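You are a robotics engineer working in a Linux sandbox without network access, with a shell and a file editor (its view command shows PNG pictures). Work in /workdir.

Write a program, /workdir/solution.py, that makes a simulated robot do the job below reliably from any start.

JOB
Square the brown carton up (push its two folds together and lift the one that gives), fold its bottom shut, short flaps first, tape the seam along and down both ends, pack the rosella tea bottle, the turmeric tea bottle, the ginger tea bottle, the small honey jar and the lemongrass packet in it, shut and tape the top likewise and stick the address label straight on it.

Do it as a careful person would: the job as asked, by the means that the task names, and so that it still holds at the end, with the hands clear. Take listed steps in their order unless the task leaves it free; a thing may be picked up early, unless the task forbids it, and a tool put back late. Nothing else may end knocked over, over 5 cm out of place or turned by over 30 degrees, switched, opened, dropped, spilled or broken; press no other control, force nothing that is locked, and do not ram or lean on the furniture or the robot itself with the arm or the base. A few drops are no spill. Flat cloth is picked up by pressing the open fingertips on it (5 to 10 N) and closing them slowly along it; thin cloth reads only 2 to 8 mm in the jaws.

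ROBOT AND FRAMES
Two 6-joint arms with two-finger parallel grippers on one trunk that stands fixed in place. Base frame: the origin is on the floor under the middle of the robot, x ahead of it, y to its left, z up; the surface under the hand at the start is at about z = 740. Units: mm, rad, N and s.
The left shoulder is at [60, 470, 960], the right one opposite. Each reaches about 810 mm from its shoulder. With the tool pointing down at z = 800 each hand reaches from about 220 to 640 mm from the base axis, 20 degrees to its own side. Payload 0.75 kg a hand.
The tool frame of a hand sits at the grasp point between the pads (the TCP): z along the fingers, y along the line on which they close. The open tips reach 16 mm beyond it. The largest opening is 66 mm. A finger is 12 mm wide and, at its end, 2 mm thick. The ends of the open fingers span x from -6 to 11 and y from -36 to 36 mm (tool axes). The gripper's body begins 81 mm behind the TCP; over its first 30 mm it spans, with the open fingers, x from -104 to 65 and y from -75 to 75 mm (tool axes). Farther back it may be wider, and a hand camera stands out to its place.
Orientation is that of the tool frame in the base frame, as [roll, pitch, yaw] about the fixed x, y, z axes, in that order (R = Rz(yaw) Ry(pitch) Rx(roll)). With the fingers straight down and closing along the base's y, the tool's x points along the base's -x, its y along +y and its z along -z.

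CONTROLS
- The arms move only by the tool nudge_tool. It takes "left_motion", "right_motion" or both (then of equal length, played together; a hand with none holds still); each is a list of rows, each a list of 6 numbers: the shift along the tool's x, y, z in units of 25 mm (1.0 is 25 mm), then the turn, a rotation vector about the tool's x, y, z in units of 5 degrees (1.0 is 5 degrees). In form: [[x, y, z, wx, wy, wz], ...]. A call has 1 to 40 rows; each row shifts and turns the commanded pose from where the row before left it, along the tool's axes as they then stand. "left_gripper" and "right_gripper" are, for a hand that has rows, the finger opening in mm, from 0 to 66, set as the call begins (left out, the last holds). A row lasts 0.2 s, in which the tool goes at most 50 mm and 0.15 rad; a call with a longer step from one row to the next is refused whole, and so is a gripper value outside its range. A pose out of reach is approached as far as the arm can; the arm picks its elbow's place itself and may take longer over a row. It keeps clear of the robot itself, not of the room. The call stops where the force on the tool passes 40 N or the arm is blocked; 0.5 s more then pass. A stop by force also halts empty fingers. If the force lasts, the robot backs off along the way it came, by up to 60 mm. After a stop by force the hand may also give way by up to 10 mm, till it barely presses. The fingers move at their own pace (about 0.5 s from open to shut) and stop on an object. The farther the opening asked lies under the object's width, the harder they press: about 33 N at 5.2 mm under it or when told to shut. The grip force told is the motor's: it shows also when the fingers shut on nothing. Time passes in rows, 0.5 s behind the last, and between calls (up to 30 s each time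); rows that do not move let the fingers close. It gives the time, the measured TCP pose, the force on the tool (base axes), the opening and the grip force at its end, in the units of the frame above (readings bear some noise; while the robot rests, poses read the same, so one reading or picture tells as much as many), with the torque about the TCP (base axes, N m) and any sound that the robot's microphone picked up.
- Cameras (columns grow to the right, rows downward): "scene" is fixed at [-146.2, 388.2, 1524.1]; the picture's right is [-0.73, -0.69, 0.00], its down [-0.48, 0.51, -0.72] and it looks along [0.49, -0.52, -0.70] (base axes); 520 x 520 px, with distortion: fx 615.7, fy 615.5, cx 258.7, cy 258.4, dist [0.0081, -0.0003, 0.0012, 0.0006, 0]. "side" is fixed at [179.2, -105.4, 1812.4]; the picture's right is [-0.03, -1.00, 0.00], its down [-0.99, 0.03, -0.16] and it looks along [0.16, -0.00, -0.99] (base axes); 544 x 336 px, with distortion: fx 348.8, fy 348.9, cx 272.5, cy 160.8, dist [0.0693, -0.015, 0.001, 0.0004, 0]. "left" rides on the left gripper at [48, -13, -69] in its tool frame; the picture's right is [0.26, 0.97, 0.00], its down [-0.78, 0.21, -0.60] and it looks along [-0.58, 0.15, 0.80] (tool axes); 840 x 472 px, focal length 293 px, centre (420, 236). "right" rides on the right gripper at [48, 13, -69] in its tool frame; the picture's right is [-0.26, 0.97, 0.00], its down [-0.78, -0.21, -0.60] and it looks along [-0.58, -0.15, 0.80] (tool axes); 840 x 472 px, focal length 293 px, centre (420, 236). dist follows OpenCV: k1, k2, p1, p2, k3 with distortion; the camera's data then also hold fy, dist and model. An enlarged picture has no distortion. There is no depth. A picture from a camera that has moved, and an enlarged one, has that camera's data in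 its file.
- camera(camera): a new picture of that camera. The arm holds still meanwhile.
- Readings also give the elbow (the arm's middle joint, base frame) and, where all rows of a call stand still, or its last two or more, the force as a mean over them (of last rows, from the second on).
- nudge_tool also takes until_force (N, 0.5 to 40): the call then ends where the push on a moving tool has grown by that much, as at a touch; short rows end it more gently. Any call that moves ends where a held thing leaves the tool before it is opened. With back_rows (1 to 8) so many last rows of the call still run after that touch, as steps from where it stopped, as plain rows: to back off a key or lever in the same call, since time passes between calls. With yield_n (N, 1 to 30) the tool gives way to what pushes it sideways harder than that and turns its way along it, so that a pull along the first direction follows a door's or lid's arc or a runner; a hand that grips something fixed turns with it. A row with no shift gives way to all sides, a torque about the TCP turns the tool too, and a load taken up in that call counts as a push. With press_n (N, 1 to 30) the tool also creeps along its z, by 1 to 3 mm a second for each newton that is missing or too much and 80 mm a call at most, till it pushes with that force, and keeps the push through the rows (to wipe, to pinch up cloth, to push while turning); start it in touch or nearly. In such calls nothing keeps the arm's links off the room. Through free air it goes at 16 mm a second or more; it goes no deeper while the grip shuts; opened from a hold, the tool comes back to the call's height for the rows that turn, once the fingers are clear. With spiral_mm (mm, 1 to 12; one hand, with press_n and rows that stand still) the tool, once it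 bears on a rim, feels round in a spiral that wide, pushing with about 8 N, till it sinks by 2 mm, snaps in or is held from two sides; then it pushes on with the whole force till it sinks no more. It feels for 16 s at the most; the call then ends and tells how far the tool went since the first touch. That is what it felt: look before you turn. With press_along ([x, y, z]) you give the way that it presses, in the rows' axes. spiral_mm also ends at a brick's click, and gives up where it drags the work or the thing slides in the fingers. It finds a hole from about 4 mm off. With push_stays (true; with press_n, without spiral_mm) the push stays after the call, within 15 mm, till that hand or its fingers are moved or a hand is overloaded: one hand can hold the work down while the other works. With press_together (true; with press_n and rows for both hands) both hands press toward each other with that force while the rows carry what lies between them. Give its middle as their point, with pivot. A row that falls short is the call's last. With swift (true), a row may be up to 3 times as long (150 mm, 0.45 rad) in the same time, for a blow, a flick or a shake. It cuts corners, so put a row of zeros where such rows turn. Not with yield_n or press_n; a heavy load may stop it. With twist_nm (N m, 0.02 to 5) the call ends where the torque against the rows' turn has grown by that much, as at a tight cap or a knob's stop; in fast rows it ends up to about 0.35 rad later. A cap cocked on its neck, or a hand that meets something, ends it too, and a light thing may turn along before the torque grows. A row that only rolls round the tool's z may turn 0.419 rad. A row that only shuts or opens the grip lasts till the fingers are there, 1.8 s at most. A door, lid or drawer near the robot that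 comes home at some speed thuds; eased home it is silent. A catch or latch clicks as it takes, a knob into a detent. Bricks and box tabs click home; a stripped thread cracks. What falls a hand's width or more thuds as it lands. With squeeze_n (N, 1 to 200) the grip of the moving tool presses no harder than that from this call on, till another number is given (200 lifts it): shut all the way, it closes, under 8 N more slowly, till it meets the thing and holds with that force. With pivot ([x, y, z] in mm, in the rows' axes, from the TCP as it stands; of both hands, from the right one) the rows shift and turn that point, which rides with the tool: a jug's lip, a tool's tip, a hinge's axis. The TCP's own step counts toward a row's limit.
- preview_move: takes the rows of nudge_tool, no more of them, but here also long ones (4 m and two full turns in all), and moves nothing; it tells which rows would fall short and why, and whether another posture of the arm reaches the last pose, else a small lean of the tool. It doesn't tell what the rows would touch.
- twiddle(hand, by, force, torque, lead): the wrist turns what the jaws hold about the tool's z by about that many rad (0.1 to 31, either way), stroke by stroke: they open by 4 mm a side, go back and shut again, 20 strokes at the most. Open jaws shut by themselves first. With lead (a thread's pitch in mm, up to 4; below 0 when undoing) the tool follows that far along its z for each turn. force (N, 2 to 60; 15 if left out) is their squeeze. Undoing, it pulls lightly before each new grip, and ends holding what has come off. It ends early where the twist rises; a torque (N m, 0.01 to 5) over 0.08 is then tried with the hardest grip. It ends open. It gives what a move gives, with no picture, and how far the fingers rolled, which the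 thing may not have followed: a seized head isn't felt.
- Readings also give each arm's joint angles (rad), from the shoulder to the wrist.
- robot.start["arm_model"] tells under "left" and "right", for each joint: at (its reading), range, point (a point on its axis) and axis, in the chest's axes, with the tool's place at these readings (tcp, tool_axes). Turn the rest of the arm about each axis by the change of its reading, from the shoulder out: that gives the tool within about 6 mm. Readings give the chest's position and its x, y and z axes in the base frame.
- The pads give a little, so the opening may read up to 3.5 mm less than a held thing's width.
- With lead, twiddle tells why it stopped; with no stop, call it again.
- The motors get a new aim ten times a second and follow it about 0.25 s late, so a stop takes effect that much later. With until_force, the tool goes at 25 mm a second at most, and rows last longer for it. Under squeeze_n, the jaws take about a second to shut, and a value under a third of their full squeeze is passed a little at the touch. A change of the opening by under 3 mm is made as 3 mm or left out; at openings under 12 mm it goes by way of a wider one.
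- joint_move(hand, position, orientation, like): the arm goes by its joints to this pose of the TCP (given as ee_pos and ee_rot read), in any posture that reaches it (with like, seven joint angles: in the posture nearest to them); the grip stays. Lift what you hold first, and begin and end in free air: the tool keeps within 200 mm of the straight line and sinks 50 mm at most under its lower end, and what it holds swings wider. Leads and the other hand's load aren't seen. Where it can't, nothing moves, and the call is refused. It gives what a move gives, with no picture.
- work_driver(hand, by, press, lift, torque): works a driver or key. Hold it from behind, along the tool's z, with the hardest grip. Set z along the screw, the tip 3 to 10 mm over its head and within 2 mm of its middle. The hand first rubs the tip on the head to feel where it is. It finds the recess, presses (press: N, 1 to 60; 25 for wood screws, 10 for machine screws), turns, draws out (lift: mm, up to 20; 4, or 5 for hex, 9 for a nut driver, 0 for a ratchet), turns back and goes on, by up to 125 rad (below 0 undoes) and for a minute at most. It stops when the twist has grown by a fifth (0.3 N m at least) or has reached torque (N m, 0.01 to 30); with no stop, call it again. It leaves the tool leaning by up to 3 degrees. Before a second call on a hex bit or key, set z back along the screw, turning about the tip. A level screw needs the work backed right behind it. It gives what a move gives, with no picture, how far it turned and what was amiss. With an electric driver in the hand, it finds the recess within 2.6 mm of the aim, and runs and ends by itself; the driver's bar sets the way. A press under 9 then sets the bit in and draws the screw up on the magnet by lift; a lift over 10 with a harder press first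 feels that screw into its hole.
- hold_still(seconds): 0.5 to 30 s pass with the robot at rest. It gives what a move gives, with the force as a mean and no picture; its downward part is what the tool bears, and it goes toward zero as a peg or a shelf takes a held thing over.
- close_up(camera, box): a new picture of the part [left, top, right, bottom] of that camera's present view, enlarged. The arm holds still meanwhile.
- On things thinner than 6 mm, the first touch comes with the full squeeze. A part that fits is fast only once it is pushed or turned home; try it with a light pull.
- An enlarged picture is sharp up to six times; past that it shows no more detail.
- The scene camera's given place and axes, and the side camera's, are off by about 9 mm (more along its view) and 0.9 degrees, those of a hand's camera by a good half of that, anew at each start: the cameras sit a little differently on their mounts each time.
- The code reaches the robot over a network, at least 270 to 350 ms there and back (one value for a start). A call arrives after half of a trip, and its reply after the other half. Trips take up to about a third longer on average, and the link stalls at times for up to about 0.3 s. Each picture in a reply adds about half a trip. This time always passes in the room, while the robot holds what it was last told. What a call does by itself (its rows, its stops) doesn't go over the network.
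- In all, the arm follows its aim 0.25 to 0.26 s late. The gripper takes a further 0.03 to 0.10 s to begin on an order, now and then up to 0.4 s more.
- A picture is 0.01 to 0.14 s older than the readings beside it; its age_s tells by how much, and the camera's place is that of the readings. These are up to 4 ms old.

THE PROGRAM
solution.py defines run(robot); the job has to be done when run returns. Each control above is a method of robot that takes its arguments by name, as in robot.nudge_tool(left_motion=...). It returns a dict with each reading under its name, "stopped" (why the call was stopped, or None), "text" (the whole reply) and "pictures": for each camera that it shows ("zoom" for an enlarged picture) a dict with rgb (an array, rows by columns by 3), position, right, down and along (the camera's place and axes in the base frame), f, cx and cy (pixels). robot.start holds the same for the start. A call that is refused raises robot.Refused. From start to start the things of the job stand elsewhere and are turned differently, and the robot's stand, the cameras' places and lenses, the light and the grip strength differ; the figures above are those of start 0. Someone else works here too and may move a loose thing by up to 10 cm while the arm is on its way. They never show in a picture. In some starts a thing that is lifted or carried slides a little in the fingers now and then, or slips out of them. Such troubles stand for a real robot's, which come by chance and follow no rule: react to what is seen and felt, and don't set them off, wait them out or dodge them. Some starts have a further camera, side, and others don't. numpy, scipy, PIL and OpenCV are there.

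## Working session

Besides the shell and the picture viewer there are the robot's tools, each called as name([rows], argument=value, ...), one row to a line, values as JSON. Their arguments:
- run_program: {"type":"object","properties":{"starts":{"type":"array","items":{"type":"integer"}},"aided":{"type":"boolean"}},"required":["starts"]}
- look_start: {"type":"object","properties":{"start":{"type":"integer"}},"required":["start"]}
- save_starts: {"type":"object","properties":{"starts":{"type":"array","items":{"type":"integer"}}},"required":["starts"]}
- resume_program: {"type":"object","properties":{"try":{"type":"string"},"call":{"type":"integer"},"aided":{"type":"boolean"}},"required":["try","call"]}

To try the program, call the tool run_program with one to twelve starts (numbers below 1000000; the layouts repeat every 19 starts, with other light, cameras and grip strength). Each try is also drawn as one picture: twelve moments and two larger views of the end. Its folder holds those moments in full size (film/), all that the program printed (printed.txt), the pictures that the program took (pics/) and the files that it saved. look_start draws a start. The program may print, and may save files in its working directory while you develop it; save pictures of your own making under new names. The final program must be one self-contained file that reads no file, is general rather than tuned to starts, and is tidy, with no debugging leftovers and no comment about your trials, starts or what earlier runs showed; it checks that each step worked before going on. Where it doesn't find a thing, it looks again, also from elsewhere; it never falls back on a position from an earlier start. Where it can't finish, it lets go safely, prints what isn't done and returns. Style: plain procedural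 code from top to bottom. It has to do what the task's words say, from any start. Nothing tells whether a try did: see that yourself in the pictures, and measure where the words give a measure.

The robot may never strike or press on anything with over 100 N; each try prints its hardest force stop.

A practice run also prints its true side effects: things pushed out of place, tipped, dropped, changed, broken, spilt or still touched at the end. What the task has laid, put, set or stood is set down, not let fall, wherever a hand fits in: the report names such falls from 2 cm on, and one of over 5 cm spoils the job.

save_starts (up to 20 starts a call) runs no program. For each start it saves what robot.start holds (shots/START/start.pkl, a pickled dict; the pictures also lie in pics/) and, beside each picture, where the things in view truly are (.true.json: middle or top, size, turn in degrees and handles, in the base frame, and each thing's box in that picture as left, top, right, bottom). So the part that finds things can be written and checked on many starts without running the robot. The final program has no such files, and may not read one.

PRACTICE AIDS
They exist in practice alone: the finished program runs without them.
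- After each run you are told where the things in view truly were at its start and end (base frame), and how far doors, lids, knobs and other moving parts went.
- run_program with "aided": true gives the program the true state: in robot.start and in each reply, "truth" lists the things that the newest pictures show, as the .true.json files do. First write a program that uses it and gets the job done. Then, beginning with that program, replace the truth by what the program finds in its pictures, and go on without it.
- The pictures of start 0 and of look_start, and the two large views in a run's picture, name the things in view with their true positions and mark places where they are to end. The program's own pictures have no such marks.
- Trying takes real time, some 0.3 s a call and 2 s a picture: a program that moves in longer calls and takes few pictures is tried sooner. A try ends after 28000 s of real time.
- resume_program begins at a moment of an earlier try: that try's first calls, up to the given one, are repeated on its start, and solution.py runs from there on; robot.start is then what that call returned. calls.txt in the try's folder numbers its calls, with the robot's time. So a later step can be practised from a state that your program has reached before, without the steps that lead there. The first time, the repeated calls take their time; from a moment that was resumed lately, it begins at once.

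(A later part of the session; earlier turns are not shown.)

```bash
cd /workdir/dev; cat lib.py; cat cam.py
```

```text
import math
import numpy as np
import cv2
from scipy.spatial.transform import Rotation as Rot

TABLE = 740.0
X, Y, Z = np.eye(3)
rad = math.radians
deg = math.degrees
G = {"cmd": {}, "aim": {}, "way": {}, "push": {}, "load": {"left": None, "right": None}, "now": None, "robot": None,
     "point": {"left": np.zeros(3), "right": np.zeros(3)},
     "zero": {"left": np.zeros(6), "right": np.zeros(6)},
     "mount": {camera: np.zeros(6) for camera in ("left", "right", "scene", "side")}}
SHOULDER = {"left": np.array([60.0, 470.0, 960.0]), "right": np.array([60.0, -470.0, 960.0])}


class Trouble(Exception):
    pass


def unit(v):
    v = np.asarray(v, float)
    return v / np.linalg.norm(v)


def rotv(axis, angle):
    return Rot.from_rotvec(unit(axis) * angle).as_matrix()


def pose(p, R=None):
    T = np.eye(4)
    T[:3, 3] = p
    if R is not None:
        T[:3, :3] = R
    return T


def at(T, p):
    return np.asarray(p, float) @ T[:3, :3].T + T[:3, 3]


def inv(T):
    return pose(-T[:3, :3].T @ T[:3, 3], T[:3, :3].T)


def shifted(T, d):
    return pose(T[:3, 3] + np.asarray(d, float), T[:3, :3])


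def axes(z, x):
    """Tool axes with the fingers along z and the camera's side toward x."""
    z = unit(z)
    x = unit(np.asarray(x, float) - np.dot(x, z) * z)
    return np.column_stack([x, np.cross(z, x), z])


def down(heading, lean=0.0):
    """Fingers down, the back of the hand toward heading, the tips leaning that way."""
    h = np.array([math.cos(heading), math.sin(heading), 0.0])
    return axes(-Z * math.cos(lean) + h * math.sin(lean), -h * math.cos(lean) - Z * math.sin(lean))


def blend(A, B, t):
    w = Rot.from_matrix(A[:3, :3].T @ B[:3, :3]).as_rotvec()
    return pose(A[:3, 3] + t * (B[:3, 3] - A[:3, 3]), A[:3, :3] @ Rot.from_rotvec(w * t).as_matrix())


def turn_between(A, B):
    return Rot.from_matrix(A[:3, :3].T @ B[:3, :3]).magnitude()


def Rx(a):
    c, s = math.cos(a), math.sin(a)
    return np.array([[1, 0, 0], [0, c, -s], [0, s, c]])


def Ry(a):
    c, s = math.cos(a), math.sin(a)
    return np.array([[c, 0, s], [0, 1, 0], [-s, 0, c]])


def Rz(a):
    c, s = math.cos(a), math.sin(a)
    return np.array([[c, -s, 0], [s, c, 0], [0, 0, 1]])


UPPER, FORE, HAND, BEND = 305.9, 300.0, 199.7, 0.1974
LIMITS = np.array([[-3.054, 3.054], [-1.815, 1.221], [0.2, 3.106], [-3.054, 3.054], [-1.832, 2.199], [-3.054, 3.054]])
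STIFFNESS = np.array([67.0, 200.0, 240.0, 80.0, 140.0, 10.0])
TOOL = np.array([[0, 0, 1], [0, 1, 0], [-1, 0, 0]], float)


def fk(hand, q):
    """Tool pose, elbow and wrist for the six joint angles."""
    s = -1 if hand == "left" else 1
    R = Rz(s * q[0])
    elbow = SHOULDER[hand] + R @ Ry(q[1] + BEND) @ Z * UPPER
    R = R @ Ry(q[1] + q[2] - math.pi / 2)
    wrist = elbow + R @ X * FORE
    R = R @ Rx(s * q[3]) @ Ry(q[4]) @ Rx(s * q[5])
    return pose(wrist + R @ X * HAND, R @ TOOL), elbow, wrist


def ik(hand, T, flip=False):
    """Joint angles (elbow up) for a tool pose, or None where the wrist cannot get there."""
    s = -1 if hand == "left" else 1
    w = T[:3, 3] - T[:3, 2] * HAND - SHOULDER[hand]
    d = np.linalg.norm(w)
    if not 60 < d < UPPER + FORE:
        return None
    heading = math.atan2(w[1], w[0])
    up = math.atan2(math.hypot(w[0], w[1]), w[2]) - math.acos((UPPER ** 2 + d * d - FORE ** 2) / (2 * UPPER * d))
    q1 = up - BEND
    q2 = math.pi - math.acos((UPPER ** 2 + FORE ** 2 - d * d) / (2 * UPPER * FORE)) + BEND
    M = (Rz(heading) @ Ry(q1 + q2 - math.pi / 2)).T @ T[:3, :3] @ TOOL.T
    k = -1 if flip else 1
    q4 = k * math.acos(np.clip(M[0, 0], -1, 1))
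    q3 = math.atan2(k * M[1, 0], -k * M[2, 0])
    q5 = math.atan2(k * M[0, 1], k * M[0, 2])
    return np.array([s * heading, q1, q2, s * q3, q4, s * q5])


def within(q, margin):
    return (q > LIMITS[:, 0] + margin).all() and (q < LIMITS[:, 1] - margin).all()


def follow(hand, poses, q, margin=0.02):
    """The joints along a path from q on, or None if it leaves their range or makes the wrist jump."""
    out = []
    for T in poses:
        options = [a for a in (ik(hand, T), ik(hand, T, True)) if a is not None]
        if not options:
            return None
        new = min(options, key=lambda a: np.abs(a - q).sum())
        if np.abs(new - q).max() > 1.2 or not within(new - G["zero"][hand], margin):
            G["why"] = (len(out), q.round(2).tolist(), new.round(2).tolist())
            return None
        q = new
        out.append(q)
    return np.array(out)


def read_joints(hand):
    return np.delete(np.array(G["now"][hand + "_joint angles"]), 2)


def read_tool(hand):
    now = G["now"]
    return pose(now[hand + "_ee_pos"], Rot.from_euler("xyz", now[hand + "_ee_rot"]).as_matrix())


def joints(hand):
    return read_joints(hand) + G["zero"][hand]


def tool(hand):
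    """Where the tool truly is: its reading, corrected by the joints' zeros."""
    return fk(hand, joints(hand))[0] @ inv(fk(hand, read_joints(hand))[0]) @ read_tool(hand)


def force(hand):
    return np.array(G["now"][hand + "_contact_force"])


def gap(hand):
    return G["now"][hand + "_finger_gap"]


def call(name, **args):
    reply = getattr(G["robot"], name)(**args)
    if "left_ee_pos" in reply:
        G["now"] = reply
    G["last"] = reply
    return reply


def jacobian(hand, q, point=(0, 0, 0)):
    """How a point that rides with the tool shifts (mm) and turns for each joint's turn."""
    T = fk(hand, q)[0]
    moved = [fk(hand, q + 1e-5 * e)[0] for e in np.eye(6)]
    return np.array([np.r_[at(M, point) - at(T, point), Rot.from_matrix(M[:3, :3] @ T[:3, :3].T).as_rotvec()] for M in moved]).T / 1e-5


def lag(hand, q, way):
    """How far the joints rest off their command, by sag and friction, after turning that way (-1 to 1)."""
    T, elbow, wrist = fk(hand, q)
    turn = q[0] * (-1 if hand == "left" else 1)
    e, w, t = ((p - SHOULDER[hand]) @ [math.cos(turn), math.sin(turn), 0] for p in (elbow, wrist, T[:3, 3]))
    upper, fore = (0.5 * e + w + 0.3 * t) / 1.8, (w + 0.4 * t) / 1.4 - e
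    sag = np.array([0, 52e-6 * upper, 24e-6 * fore, 0, 0, 0])
    friction = np.array([0.0025, 38e-6 * abs(upper), 24e-6 * abs(fore), 0.002, 0.0035, 0.001])
    return sag - friction * way


def give(hand, q, push):
    """The joints' lead that makes the tool push with that force (N), its load's weight borne."""
    torque = jacobian(hand, q, G["point"][hand])[:3].T @ push if np.any(push) else np.zeros(6)
    if G["load"][hand]:
        weight, point = G["load"][hand]
        torque += jacobian(hand, q, point)[2] * weight
    return torque / 1000 / STIFFNESS


def count(a, b, step, turn):
    return max(1, math.ceil(np.linalg.norm(b[:3, 3] - a[:3, 3]) / step), math.ceil(turn_between(a, b) / turn))


def rows(start, poses):
    out = []
    for T in poses:
        D = inv(start) @ T
        out.append([float(v) for v in np.r_[D[:3, 3] / 25, Rot.from_matrix(D[:3, :3]).as_rotvec() / rad(5)]])
        start = T
    return out


def per_hand(value, hand, default=None):
    return value.get(hand, default) if isinstance(value, dict) else default if value is None else value


def move(left=None, right=None, step=25.0, turn=0.11, grip=None, push=None, rest=0, **options):
    """Straight moves through the given poses; two hands' lists are played side by side.

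    The commands lead the poses by the joints' sag and friction and by what the push at the end takes."""
    goals = {h: g if isinstance(g, list) else [g] for h, g in (("left", left), ("right", right)) if g is not None}
    poses = {h: [G["aim"][h]] for h in goals}
    for i in range(max(len(g) for g in goals.values())):
        ends = {h: (poses[h][-1], g[min(i, len(g) - 1)]) for h, g in goals.items()}
        n = max(count(a, b, step, turn) for a, b in ends.values())
        for h, (a, b) in ends.items():
            poses[h] += [blend(a, b, (k + 1) / n) for k in range(n)]
    plan = {}
    for h in goals:
        qs = follow(h, poses[h] + [poses[h][-1]] * rest, joints(h))
        if qs is None:
            raise Trouble(f"the {h} hand cannot reach {np.round(poses[h][-1][:3, 3])}")
        way, before, after = G["way"][h], G["push"][h], np.array(per_hand(push, h, np.zeros(3)), float)
        plan[h] = []
        for k in range(1, len(qs)):
            way = np.clip(way + (qs[k] - qs[k - 1]) / 0.001, -1, 1)
            now = before + (after - before) * min(1, k / min(3, len(qs) - 1))
            q = qs[k] - lag(h, qs[k], way) + give(h, qs[k], now) - G["zero"][h]
            plan[h].append((fk(h, q)[0], fk(h, qs[k])[0], way, now))
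    for i in range(0, len(plan[h]), 40):
        args = dict(options)
        for h in plan:
            args[h + "_motion"] = rows(G["cmd"][h], [p[0] for p in plan[h][i:i + 40]])
            if per_hand(grip, h) is not None:
                args[h + "_gripper"] = float(per_hand(grip, h))
        reply = call("nudge_tool", **args)
        reply["stopped"] = reply["stopped"] or next((k for k in reply if "out of reach" in k), None)
        if reply["stopped"]:
            forget()
            return reply["stopped"]
        for h in plan:
            G["cmd"][h], G["aim"][h], G["way"][h], G["push"][h] = plan[h][i:i + 40][-1]
    return None


def forget():
    """After a stop the commands are those under which the hands rest where they are."""
    for h in SHOULDER:
        q, still = joints(h), np.zeros(6)
        G["cmd"][h] = fk(h, q - lag(h, q, still) + give(h, q, np.zeros(3)) - G["zero"][h])[0]
        G["aim"][h], G["way"][h], G["push"][h] = tool(h), still, np.zeros(3)


def mv(hand, goal, **options):
    return move(**{hand: goal}, **options)


def rel(hand, shift, **options):
    return mv(hand, shifted(G["aim"][hand], shift), **options)


def arc(hand, goal):
    """Poses from the present aim to the goal with the joints turning evenly."""
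    a, b = ik(hand, G["aim"][hand]), ik(hand, goal)
    if a is None or b is None:
        raise Trouble(f"the {hand} hand cannot reach {np.round(goal[:3, 3])}")
    n = max(1, math.ceil(np.abs(b - a).max() / 0.1))
    return [fk(hand, a + (b - a) * (i + 1) / n)[0] for i in range(n)]


def travel(left=None, right=None, **options):
    goals = {h: arc(h, g) for h, g in (("left", left), ("right", right)) if g is not None}
    return move(**goals, step=36, turn=0.12, **options)


def swing(hand, T, flip=False):
    q = ik(hand, T, flip)
    way = np.sign(q - joints(hand))
    q = q - lag(hand, q, way) - G["zero"][hand]
    C = fk(hand, q)[0]
    call("joint_move", hand=hand, position=[float(v) for v in C[:3, 3]],
         orientation=[float(v) for v in Rot.from_matrix(C[:3, :3]).as_euler("xyz")],
         like=[float(v) for v in np.insert(q, 2, 0)])
    G["cmd"][hand], G["aim"][hand], G["way"][hand], G["push"][hand] = C, T, way, np.zeros(3)


def begin(robot):
    G["robot"] = robot
    G["now"] = G["last"] = robot.start
    if "left_ee_pos" not in robot.start:
        call("hold_still", seconds=0.5)
    forget()


def small(x):
    return pose(x[:3], Rot.from_rotvec(x[3:6]).as_matrix())


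def camera_pose(view, zero, mount):
    camera, T = view["camera"], view["given"]
    if camera in SHOULDER:
        T = fk(camera, view["q"] + zero[camera])[0] @ view["in tool"]
    return T @ small(mount[camera])


def as_view(camera, p):
    R = Rot.from_matrix(np.column_stack([p["right"], p["down"], p["along"]])).as_matrix()
    view = {"camera": camera, "rgb": np.ascontiguousarray(p["rgb"]), "given": pose(p["position"], R),
            "K": np.array([[p["f"], 0, p["cx"]], [0, p.get("fy", p["f"]), p["cy"]], [0, 0, 1.0]]),
            "dist": np.array(p.get("dist", np.zeros(5)), float)}
    if camera in SHOULDER:
        view["q"] = read_joints(camera)
        view["in tool"] = inv(fk(camera, view["q"])[0]) @ view["given"]
    view["T"] = camera_pose(view, G["zero"], G["mount"])
    return view


def picture(camera, box=None):
    if box is None:
        return as_view(camera, call("camera", camera=camera)["pictures"][camera])
    return as_view(camera, call("close_up", camera=camera, box=box)["pictures"]["zoom"])


def project(view, points):
    d = at(inv(view["T"]), points)
    depth = np.maximum(d[..., 2], 1e-3)
    x, y = np.clip(d[..., 0] / depth, -2, 2), np.clip(d[..., 1] / depth, -2, 2)
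    k1, k2, p1, p2, k3 = view["dist"]
    r = np.minimum(x * x + y * y, 1.5)
    s = 1 + r * (k1 + r * (k2 + r * k3))
    x, y = x * s + 2 * p1 * x * y + p2 * (r + 2 * x * x), y * s + p1 * (r + 2 * y * y) + 2 * p2 * x * y
    K = view["K"]
    return np.stack([K[0, 2] + K[0, 0] * x, K[1, 2] + K[1, 1] * y], -1)


def rays(view, pixels):
    """Unit rays in the camera's axes."""
    flat = cv2.undistortPoints(np.asarray(pixels, float).reshape(-1, 1, 2), view["K"], view["dist"])[:, 0]
    d = np.c_[flat, np.ones(len(flat))]
    return d / np.linalg.norm(d, axis=1, keepdims=True)


def close_view(camera, point, radius):
    """An enlarged picture of a fixed camera round a point."""
    view = G["fixed"][camera]
    rows_, columns = view["rgb"].shape[:2]
    u, v = project(view, point)
    h = min(view["K"][0, 0] * radius / at(inv(view["T"]), point)[2], rows_ / 2)
    w = h * columns / rows_
    u, v = np.clip(u, w, columns - w), np.clip(v, h, rows_ - h)
    return picture(camera, [int(u - w), int(v - h), int(u + w), int(v + h)])
```

```bash
cd /workdir/dev; for f in cal.py e14.py off.py cals.py dbg.py tail.py build.sh common.py sq.py st.py up.py; do echo "#### $f"; cat $f; done
```

```text
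#### cal.py


def features(view):
    grey = cv2.cvtColor(view["rgb"], cv2.COLOR_RGB2GRAY)
    lit = (cv2.GaussianBlur(grey, (0, 0), 4) > 70).astype(np.uint8)
    points, d = cv2.SIFT_create(1500, contrastThreshold=0.02, enable_precise_upscale=True).detectAndCompute(grey, lit)
    if len(points) < 2:
        return np.zeros((0, 3)), np.zeros((0, 128))
    return rays(view, [p.pt for p in points]), np.sqrt(d / (d.sum(1, keepdims=True) + 1e-6))


def matches(views):
    """Rows of two views' numbers and the rays along which they see the same spot."""
    found = [features(v) for v in views]
    out = []
    for i, (rays_a, a) in enumerate(found):
        for j, (rays_b, b) in enumerate(found[:i]):
            if len(a) and len(b) and np.linalg.norm(views[i]["T"][:3, 3] - views[j]["T"][:3, 3]) > 40:
                alike = a @ b.T
                n, k = np.arange(len(a)), alike.argmax(1)
                best, mutual = alike[n, k], alike.argmax(0)[k] == n
                alike[n, k] = 0
                good = mutual & (1 - best < 0.64 * (1 - alike.max(1)))
                out.append(np.c_[np.tile([i, j], (good.sum(), 1)), rays_a[good], rays_b[k[good]]])
    return np.vstack(out)


def corrections(x):
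    """Joint zeros and camera mounts for 36 unknowns, each in units of its likely size."""
    x = x.reshape(6, 6)
    zero = {h: x[i] * np.radians([1.0, 0.6, 0.6, 3, 3, 3]) for i, h in enumerate(SHOULDER)}
    size = {"left": 0.5, "right": 0.5, "scene": 1, "side": 1}
    return zero, {c: x[2 + i] * np.repeat([8, rad(0.8)], 3) * k for i, (c, k) in enumerate(size.items())}


def misses(views, pairs, x):
    """By what angle each pair of rays fails to meet, and whether they meet ahead of both cameras."""
    T = np.array([camera_pose(v, *corrections(x)) for v in views])
    A, B = T[pairs[:, 0].astype(int)], T[pairs[:, 1].astype(int)]
    a, b = np.einsum("nij,nj->ni", A[:, :3, :3], pairs[:, 2:5]), np.einsum("nij,nj->ni", B[:, :3, :3], pairs[:, 5:8])
    base = B[:, :3, 3] - A[:, :3, 3]
    na, nb, c = np.cross(base, a), np.cross(base, b), np.cross(a, b)
    depth = np.minimum((nb * c).sum(1), (na * c).sum(1)) / ((c * c).sum(1) + 1e-12)
    return (na * b).sum(1) / np.sqrt((na ** 2 + nb ** 2).sum(1)), depth > 150


def adjust(views):
    """Find the joints' zeros and the cameras' mounts under which all views agree; returns how many rays agree."""
    x, pairs = np.zeros(36), matches(views)
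    miss, ahead = misses(views, pairs, x)
    pairs = pairs[ahead & (np.abs(miss) < 0.15)]
    for scale in (0.05, 0.03, 0.02, 0.012, 0.008, 0.005, 0.003, 0.002, 0.002, 0.0015, 0.0015, 0.0015):
        miss, ahead = misses(views, pairs, x)
        weight = ahead / (1 + (miss / scale) ** 2) / scale / 2
        J = np.array([(misses(views, pairs, x + d)[0] - miss) / 1e-3 for d in np.eye(36) * 1e-3]).T * weight[:, None]
        x -= np.linalg.solve(J.T @ J + np.eye(36), J.T @ (weight * miss) + x)
    G["zero"], G["mount"] = corrections(x)
    for view in views:
        view["T"] = camera_pose(view, G["zero"], G["mount"])
    return int((np.abs(misses(views, pairs, x)[0]) < 0.003).sum())
#### e14.py
TOUR={'left': [[0.68, -0.02, 1.79, -0.0, 1.37, 0.16], [1.12, 0.3, 0.87, 0.07, 2.04, 0.69], [-0.26, 0.4, 1.69, 0.63, 1.96, -0.51], [1.22, 0.1, 0.98, -0.69, 1.53, -2.04], [1.07, 0.07, 2.42, -1.96, 0.99, 0.02], [0.84, 0.75, 0.78, -0.29, 1.87, -1.54], [0.96, 0.26, 1.87, -0.58, 0.39, -1.32], [0.68, -0.45, 2.53, 0.41, 0.43, -1.86], [-0.51, -0.35, 2.54, 1.03, 0.96, -2.21], [-0.51, 0.25, 2.14, 0.76, 1.8, -2.19], [-0.28, 0.46, 1.74, 1.08, 1.59, -1.65], [0.39, -0.24, 2.44, 1.7, 1.16, -0.75], [0.98, 0.13, 2.01, 0.9, 0.49, 0.06], [0.55, -0.77, 2.46, 1.4, 0.55, 0.25], [0.8, 0.26, 2.02, 1.68, 0.51, -0.47], [-0.59, -0.4, 2.54, 1.09, 1.65, 0.91], [-0.28, -0.21, 2.68, 1.83, 0.6, 1.63], [1.17, -0.15, 1.43, -0.42, 1.12, 2.44], [0.42, 0.66, 0.68, 1.16, 1.83, 1.59], [0.68, -0.02, 1.79, -0.0, 1.37, 0.16]], 'right': [[0.68, -0.02, 1.79, 0.0, 1.37, 0.16], [1.2, 0.17, 1.0, -0.45, 1.93, 0.12], [1.07, 0.03, 2.05, -1.82, 0.54, -1.25], [1.22, 0.36, 1.58, -0.69, 1.35, -0.95], [-0.3, 0.47, 1.44, 0.62, 1.98, -1.09], [-0.54, -0.68, 2.5, 0.55, 0.89, -1.82], [-0.34, -0.64, 1.97, 0.75, 1.42, -2.53], [1.16, 0.24, 0.83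, -0.76, 1.53, -1.84], [1.16, 0.46, 0.74, -1.01, 1.97, -1.91], [-0.8, -0.09, 2.57, 1.0, 1.52, -0.68], [-0.7, -0.08, 2.64, 1.38, 1.49, -0.31], [-0.7, -0.48, 2.26, 1.06, 1.76, 0.57], [0.61, 0.37, 1.85, 1.62, 0.62, 0.03], [0.68, -0.51, 2.28, 1.46, 0.35, 0.96], [-0.7, -0.2, 2.5, 0.9, 1.15, 2.37], [0.83, -0.58, 2.36, 0.04, 0.78, 1.68], [0.85, 0.11, 2.09, -0.89, 0.34, 2.59], [0.51, -0.62, 2.02, 0.69, 0.76, 1.08], [0.09, 0.36, 0.77, 1.4, 1.92, 1.84], [0.68, -0.02, 1.79, 0.0, 1.37, 0.16]]}
def run(robot):
    begin(robot)
    for h in TOUR: swing(h,fk(h,np.array(TOUR[h][0]))[0])
    for i in range(len(TOUR['left'])):
        if i: travel(**{h:fk(h,np.array(TOUR[h][i]))[0] for h in TOUR})
        st(i)
        if i<19:
            snap(f'l{i:02d}','left'); snap(f'r{i:02d}','right')
        if i in (0,5,9,15):
            snap(f'scene{i:02d}','scene'); snap(f'side{i:02d}','side')
        if i==15:
            for c in('scene','side'):
                zoom(f'z{c}A',[650,-200,850],300,c); zoom(f'z{c}B',[400,50,770],300,c); zoom(f'z{c}C',[380,-400,750],300,c)
#### off.py
"""offline helpers: the program's modules in one namespace + saved pictures as views"""
import glob,json,pickle,sys,time,os
sys.path.insert(0,"/workdir/dev")
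for _f in ('lib.py','cam.py','cal.py','see.py'):
    if os.path.exists('/workdir/dev/'+_f): exec(compile(open('/workdir/dev/'+_f).read(),_f,'exec'))
np.set_printoptions(precision=2,suppress=True,linewidth=200)
from lay import things
def loadview(f,cam=None):
    p=json.load(open(f+'.json')); p['rgb']=cv2.imread(f+'.png')[:,:,::-1]; n=os.path.basename(f)
    cam=cam or p.get('camera') or ('scene' if 'scene' in n else 'side' if 'side' in n else 'left' if n[0]=='l' else 'right')
    G['now']=p.get('now'); v=as_view(cam,p); v['name']=n; v['truth']=p.get('truth'); return v
def tourviews(d):
    names=[os.path.basename(f)[:-5] for f in sorted(glob.glob(d+'/*.json'))]
    return [loadview(d+'/'+n) for n in names if n!='tmp' and not(n[:5] in('scene','side0','side1') and not n.endswith('15'))]
def rect(v,T,xs,ys,s=2,grid=0):
    x,y=np.meshgrid(np.arange(xs[0],xs[1],1/s),np.arange(ys[1],ys[0],-1/s))
    uv=project(v,at(T,np.stack([x,y,0*x],-1))).astype(np.float32)
    return cv2.remap(v['rgb'],uv[...,0],uv[...,1],cv2.INTER_CUBIC)
def show(ims,c=3,f='/tmp/a.png'):
    h=max(i.shape[0] for i in ims); w=max(i.shape[1] for i in ims)
    ims=[np.pad(i if i.ndim==3 else np.dstack([i]*3),((0,h-i.shape[0]),(0,w-i.shape[1]),(0,0))) for i in ims]
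    c=min(c,len(ims)); ims+=[ims[0]*0]*(-len(ims)%c)
    cv2.imwrite(f,np.vstack([np.hstack(ims[i:i+c]) for i in range(0,len(ims),c)])[:,:,::-1])
#### cals.py
CAL={14: ({'left': [-0.03577, -0.00328, 0.00181, 0.0929, -0.00812, 0.0081], 'right': [0.00083, 0.00222, -0.00185, 0.00065, -0.02338, 0.03104]}, {'left': [2.07114, 3.35999, -7.05478, -0.00427, 0.0052, 0.00043], 'right': [0.34668, -2.1525, -6.79435, -0.00574, 0.00051, 0.00453], 'scene': [-1.05047, -8.17977, 0.16444, -0.01654, 0.0001, -0.00105], 'side': [2.38048, 0.30619, -4.03339, 0.00065, 0.00249, -0.01078]}, (4, -0.5, 0.85, 363, -115)), 0: ({'left': [-0.01133, 0.009, -0.0041, -0.03112, 0.06312, -0.02733], 'right': [-0.00546, -0.00238, -0.0035, 0.0693, -0.0182, 0.00838]}, {'left': [-1.02377, -3.81881, 5.26763, 0.00408, -0.00369, -0.00317], 'right': [3.45837, 2.37468, 11.58066, -0.01343, 0.00134, 4e-05], 'scene': [7.27948, -2.52826, -13.05375, -0.00254, -0.00438, -0.02308], 'side': [-7.62794, -1.34122, 2.02194, 0.01601, -0.00472, -0.01637]}, (-1.8, 8.8, 0.83, 400, 0)), 10: ({'left': [0.04693, 0.01402, -0.01464, -0.0775, -0.05207, 0.02834], 'right': [-0.02375, 0.00329, -0.004, 0.00541, 0.04082, -0.03552]}, {'left': [2.39932, -1.08541, -0.10896, 0.00281, 0.00206, 0.00095], 'right': [4.72751, 0.37129, -0.6613, -0.00209, 0.00085, -8e-05], 'scene': [-21.8334, 8.58643, -16.47084, -0.00571, 0.00643, 0.01865], 'side': [-6.06249, 6.62376, -2.31588, 0.01013, 0.00261, 0.02787]}, (0, 0, 0, 0, 0)), 5: ({'left': [-0.00882, 0.00962, -0.00603, 0.01308, 0.04544, 0.02409], 'right': [0.00224, 0.00202, 0.00382, 0.00076, 0.01759, 0.03952]}, {'left': [10.91215, -0.92789, -2.12503, -0.00046, -0.0092, -0.0097], 'right': [0.90271, 3.09193, -3.18542, 0.00475, 0.00295, 0.00103], 'scene': [-7.17714, -10.28346, -9.36829, 0.00342, -0.01185, -0.00752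], 'side': [2.98264, 4.01711, 2.57619, 0.00572, 0.00231, -0.00199]}, (0, 0, 0, 0, 0))}
def cached(layout):
    z,m,(dx,dy,yaw,cx,cy)=CAL[layout]
    G["zero"]={k:np.array(v) for k,v in z.items()}; G["mount"]={k:np.array(v) for k,v in m.items()}
    G["frame"]=pose([cx+dx,cy+dy,0],Rz(rad(yaw)))@pose([-cx,-cy,0])
    for h in SHOULDER: G["aim"][h]=tool(h)
#### dbg.py
_log=open("log.txt","w")
_print=print
def print(*a):
    _print(*a,file=_log,flush=True)
import time, pickle, json
np.set_printoptions(precision=1, suppress=True, linewidth=200)
def snap(name, cam="scene", box=None):
    r = call("close_up", camera=cam, box=box) if box else call("camera", camera=cam)
    p = r["pictures"]["zoom" if box else cam]
    cv2.imwrite(name + ".png", p["rgb"][:, :, ::-1])
    json.dump(dict({k: (v.tolist() if hasattr(v, "tolist") else v) for k, v in p.items() if k != "rgb"}, camera=cam, truth=r.get("truth"), now={k: v for k, v in G["now"].items() if k.startswith(("left", "right"))}), open(name + ".json", "w"))
    return p
def truth(name=None):
    d = {t["name"]: dict(t) for t in G["last"].get("truth", [])}
    F = G.get("frame", np.eye(4))
    for t in d.values():
        for k in ("centre", "top"):
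            if t.get(k) is not None and np.ndim(t[k]) == 1: t[k] = at(F, t[k]).round(1)
        if t.get("yaw") is not None: t["yaw"] = round(t["yaw"] + deg(math.atan2(F[1, 0], F[0, 0])), 1)
    return d if name is None else d.get(name) or next((t for n, t in d.items() if n.endswith(name)), None)
def st(tag="", hands=("left", "right")):
    s = f"{tag} t={G['now']['time_s']:.0f}"
    for h in hands:
        T = tool(h); C = G["aim"][h]
        s += f" |{h[0]} {T[:3,3].round().astype(int)} e={T[:3,3]-C[:3,3]} F={force(h).round().astype(int)} g={gap(h):.0f}"
    if G["now"]["stopped"]: s += " STOP " + str(G["now"]["stopped"])[:90]
    extra=[k for k in G["now"] if not k.startswith(("left_","right_","chest","left joints","right joints","stop")) and k not in("stopped","text","time_s","truth","pictures","arm_model")]
    for k in extra: s+=f" <{k}: {G['now'][k]}>"
    print(s)
def cs(tag=""):
    d = truth(); s = tag
    c = d.get("brown carton")
    if c: s += f" C={np.array(c['centre']).astype(int)} {c['yaw']:g}/{c['tilt']}"
    for n, t in sorted(d.items()):
        if "now" in t and t["now"] and "back wall" not in n:
            w = n.split()[2:]
            s += " " + w[0][0] + w[1][0] + f"={t['now']:g}"
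    print(s)

def handview(name, hand, cam="scene", r=130, back=90):
    zoom(name, at(tool(hand), [0, 0, -back]), r, cam)
def zoom(name, P, r=200, cam="scene"):
    c = CAMS.get(cam) or snap("tmp", cam)
    if cam in ("scene", "side"): CAMS[cam] = c
    d = np.asarray(P) - c["position"]; z = d @ c["along"]
    u = c["cx"] + c["f"] * (d @ c["right"]) / z; v = c["cy"] + c["f"] * (d @ c["down"]) / z
    H, W = c["rgb"].shape[:2]; k = min(c["f"] * r / z, H / 2); kw = k * W / H
    u = np.clip(u, kw, W - kw); v = np.clip(v, k, H - k)
    return snap(name, cam, [int(u - kw), int(v - k), int(u + kw), int(v + k)])
CAMS = {}
REC = []
_call = call
def call(name, **args):
    if REC: REC[-1]["G"] = state()
    r = _call(name, **args)
    REC.append({"name": name, "args": args, "reply": {k: v for k, v in r.items() if k not in ("pictures", "text")}})
    return r

def state():
    import copy
    return copy.deepcopy({k: v for k, v in G.items() if k not in ("robot", "now", "last")})
#### tail.py

_run = run
def run(robot):
    try:
        _run(robot)
    except Exception:
        import traceback
        print([l.strip()[:150] for l in traceback.format_exc().splitlines() if not set(l)<=set(" ~^") and 'File' not in l][3:], G.get("why"))
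    if REC: REC[-1]["G"] = state()
    pickle.dump(REC, open("rec.pkl", "wb"))
#### build.sh
#!/bin/sh
# usage: build.sh exp.py  -> solution.py
cd /workdir/dev; cat lib.py cam.py dbg.py cals.py "$@" tail.py > ../solution.py; python3 -m py_compile ../solution.py
#### common.py
def tip(p,z,R): return pose(np.r_[p[:2],z]-16*R[:,2],R)
def CF():
    c=truth('brown carton'); return pose(c['centre'],Rz(rad(c['yaw'])))
def gs(tag):
    st(tag,['right']); g=truth('tape gun')
    if g: print('   gun',g['centre'],g['yaw'],g['tilt'],g['handles'])
    for n,t in truth().items():
        if 'tape' in n and 'gun' not in n: print('   ',t)
def feel(hand,T,depth=8):
    """lower onto a surface expected at T; returns offset of touch from T"""
    mv(hand,[shifted(T,[0,0,12]),shifted(T,[0,0,-depth])],step=6)
    return tool(hand)[2,3]-T[2,3]
def touch(hand,T,depth=6,above=14):
    """Lower onto a surface expected at T; returns how far above T the tool came to rest."""
    mv(hand,shifted(T,[0,0,above]),step=15)
    mv(hand,shifted(T,[0,0,-depth]),step=3)
    return tool(hand)[2,3]-T[2,3]
def settle(hand,T,tol=1.0,mask=(1,1,1)):
    """Go to T and correct the aim by the readings; returns the aim's offset."""
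    off=np.zeros(3)
    for _ in range(3):
        mv(hand,shifted(T,off),step=6)
        e=(T[:3,3]-tool(hand)[:3,3])*mask
        if np.abs(e).max()<tol: break
        off+=e
    return off
def start2():
    swing('left',pose([330,150,950],down(rad(-60)))); swing('right',pose([350,-300,950],down(rad(30))))
def finger(p,z,R,side,w=66):
    """pose with the tip of one finger (side = +-1 along tool y) at p"""
    return pose(np.r_[p[:2],z]-R@[0,side*w/2,16],R)
def ang(name):
    t=truth(name); return t['now'] if t else None
#### sq.py
CORNER=np.array([-6,0,16.])
def folds(th,ps):
    th,ps=rad(th),rad(ps)
    return 220*np.array([0,math.cos(ps),math.sin(ps)]), 150*np.array([0,-math.cos(th-ps),math.sin(th-ps)])
def crack(hover=4.5,leanL=12,leanR=22,F=18):
    start2(); C=CF()
    RL=down(rad(-90),rad(leanL)); RR=down(rad(90),rad(leanR))
    travel(left=tip(at(C,[-121,0,0]),870,RL),right=tip(at(C,[276,0,0]),790,RR),grip=0)
    T=tip(at(C,[-121,0,0]),740+6*math.sin(rad(leanL)),RL); dl=touch('left',T,4)
    L0=shifted(T,[0,0,dl-2]); mv('left',L0)
    z0=740+6*math.sin(rad(leanR))
    T=tip(at(C,[276,0,0]),z0,RR); dz=touch('right',T,2)
    off=settle('right',tip(at(C,[271,0,0]),z0+dz+hover,RR),0.6)
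    R0=shifted(tip(at(C,[254,0,0]),z0+dz+hover,RR),off)
    mv('right',R0,step=3)
    for f in (F/2,F):
        move(left=L0,right=R0,push={'left':[0,-0.85*f,-7],'right':[0,f,0]},rest=2)
    mv('right',shifted(R0,[0,3,35]),push=[0,F,0],step=3); st('lift'); cs()
    a0,c0=folds(16.4,0)
    G['A0']=at(tool('left'),CORNER)-a0; G['C0']=at(tool('right'),CORNER)-c0
def squeeze(th,ps,ll,lr,F,dy=0):
    a,c=folds(th,ps); A=G['A0']+a+[0,dy,0]; C=G['C0']+c+[0,dy,0]; d=unit(A-C)*F
    RL=down(rad(-90),rad(ll)); RR=down(rad(90),rad(lr))
    move(left=pose(A-RL@CORNER,RL),right=pose(C-RR@CORNER,RR),push={'left':-d,'right':d},step=8,turn=0.04); st(f'{th},{ps}'); cs()
#### st.py
HANDS=(('left',1),('right',-1))
def look(n,P=None,r=240):
    zoom(n,[350,-170,850] if P is None else P,r); cs(n)
def flatten(top,hold):
    crack()
    for a in ((30,4,18,22,14,-20),(45,6,28,20,11,-50),(60,6,40,20,8,-85),(75,6,46,20,6,-120),(84,4,50,20,5,-150)): squeeze(*a)
    RR=down(rad(90),rad(20))
    def go(th,F):
        C=G['C0']+folds(th,0)[1]+[0,-150,0]
        mv('right',pose(C-RR@CORNER,RR),push=F,step=8); st(f'{th}',['right']); cs()
    go(88,[0,4,-12])
    rel('left',[0,90,60]); cs('left off')
    for th,F in ((100,[0,3,-12]),(115,[0,2,-11]),(top,[0,0,-9])): go(th,F)
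    call('hold_still',seconds=hold); cs('held')
    go(115,[0,0,-4]); go(100,[0,0,-1]); go(88,[0,0,0])
    rel('right',[0,-25,25],step=8); look('z1')
def clamp(c,yaw,phi,inc,off,half=113,skew=rad(-45)):
    """poses of both hands on the short walls; c carton middle, off grip point in the carton's (rotating) frame"""
    B=Rz(yaw)@Ry(phi); out={}
    for h,s in HANDS:
        R=B@Ry(skew)@down(-s*math.pi/2,math.pi/2-inc)
        out[h]=pose(c+B@(np.array(off)+[0,s*half,0])-R@[-6*np.clip(inc/0.15,-1,1),0,16],R)
    return out
def squeezing(yaw,F): return {h:Rz(yaw)@[0,-s*F,0] for h,s in HANDS}
def stand(goal,F=7):
    t=truth('brown carton'); yaw=rad(t['yaw']+90); th=rad(ang('left wall') or 90)
    c=np.array(t['centre'])+Rz(yaw)@[0,-75*math.cos(th),74]
    off=[-5,0,20]; inc=rad(35)
    a=clamp(c,yaw,0,inc,off,140)
    travel(**{h:shifted(T,[0,0,110]) for h,T in a.items()},grip=66)
    move(**a); move(**clamp(c,yaw,0,inc,off,113),step=8); st('near'); cs()
    move(**clamp(c,yaw,0,inc,off,110),push=squeezing(yaw,F),rest=4); st('clamp'); look('z1')
    move(**clamp(c+[0,0,50],yaw,0,inc,off,110),push=squeezing(yaw,F),step=10); st('lift'); cs()
    top=np.array([goal[0],goal[1],925.])
    path=[clamp(c+[0,0,50]+(top-c-[0,0,50])*min(1,k/6),yaw*(1-k/9),rad(10*k),inc,off,110) for k in range(1,10)]
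    move(**{h:[p[h] for p in path] for h,s in HANDS},push=squeezing(0,F),step=15,turn=0.09); st('turned'); look('z2')
    e=np.array([goal[0],goal[1],879.])
    move(**clamp(e,0,rad(90),inc,off,110),push=squeezing(0,F),step=8); st('down'); cs()
    move(**clamp(e,0,rad(90),inc,off,140),step=8); look('z3'); print(truth('brown carton'),truth('inside'))
def BOX(rim=946):
    """frame at the middle of the rim, y along the seam"""
    t=truth('inside')
    yaw=(t['yaw']+180)%180-90
    return pose([t['top'][0],t['top'][1],rim],Rz(rad(yaw)))
def short_pose(B,s,phi,r,lean,clear=0):
    R=down(-s*math.pi/2,lean)
    d=np.array([0,-s*math.sin(phi),math.cos(phi)]); n=np.array([0,s*math.cos(phi),math.sin(phi)])
    p=np.array([0,s*106.5,-3.5])+r*d+(3.5+clear+6*abs(n@R[:,0]))*n
    return B@pose(p-16*R[:,2],R),-B[:3,:3]@n
def shorts(B,top=135,hold=8,r=42,F=4):
    def go(phis,lean,F,clear=0,**k):
        P={h:[short_pose(B,s,rad(p),r,rad(lean),clear) for p in phis] for h,s in HANDS}
        move(**{h:[p[0] for p in P[h]] for h in P},push={h:P[h][-1][1]*F for h in P},**k); st(f's{phis[-1]}'); cs()
    go([0],45,0,25,grip=0)
    go([0],45,0,2,step=8)
    go([10,20,30],42,2,step=6); go([45,60],36,F,step=6); go([75,90],30,F,step=6); go([105,120,top],25,F,step=6)
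    look('z4'); call('hold_still',seconds=hold); cs('held')
    go([120,100,80],25,0,step=8)
    move(**{h:shifted(G['aim'][h],B[:3,:3]@[0,s*70,70]) for h,s in HANDS}); look('z5')
#### up.py
WORK=pose([340,-120,947],Rz(rad(64.5)))
def standup(W=WORK):
    t=truth('brown carton'); yaw=rad(t['yaw']+90); th=rad(ang('left wall') or 90)
    c0=np.array(t['centre'])+Rz(yaw)@[0,-150*math.cos(th),76]
    de=rad(30); R0=Ry(rad(10))@axes([math.cos(de),-math.sin(de),0],Y)
    def hand(c,yaw,phi,back=0):
        B=pose(c,Rz(yaw)@Ry(phi)); return B@pose([-130,15,77],R0)@pose([0,0,-back])
    rel('left',[0,20,130]); rel('right',[-40,-120,80])
    travel(left=shifted(hand(c0,yaw,0,45),[0,0,110]),grip=40)
    mv('left',hand(c0,yaw,0,45),step=12)
    mv('left',hand(c0,yaw,0),step=8)
    rel('left',[0,0,0],grip=0,rest=4); st('pinch',['left']); cs()
    G['load']['left']=(1.1,[0,0,110])
    goal=W[:3,3]*[1,1,0]; y1=math.atan2(W[1,0],W[0,0]); path=[]
    for k in range(0,10):
        phi=rad(83*k/9); s=k/9
        w=min(1,2*s); c=c0*(1-w)+np.array([330,-50,0])*w; c[2]=740+78*math.cos(phi+0.1)+140*math.sin(phi+0.1)+25
        path.append(hand(c,yaw*(1-s),phi))
    for s in (0.25,0.5,0.75,1): path.append(hand(np.array([330,-50,0])*(1-s*s)+goal*s*s+[0,0,900],y1*s,phi))
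    mv('left',path,step=15,turn=0.08); st('carried',['left']); cs()
    mv('left',hand(goal+[0,0,880],y1,rad(83)),step=6); st('down',['left']); cs()
    G['load']['left']=None
    rel('left',[0,0,0],grip=30,rest=4); mv('left',hand(goal+[0,0,880],y1,rad(83),60),step=10); look('z11'); print(truth('brown carton'),truth('inside'))
```

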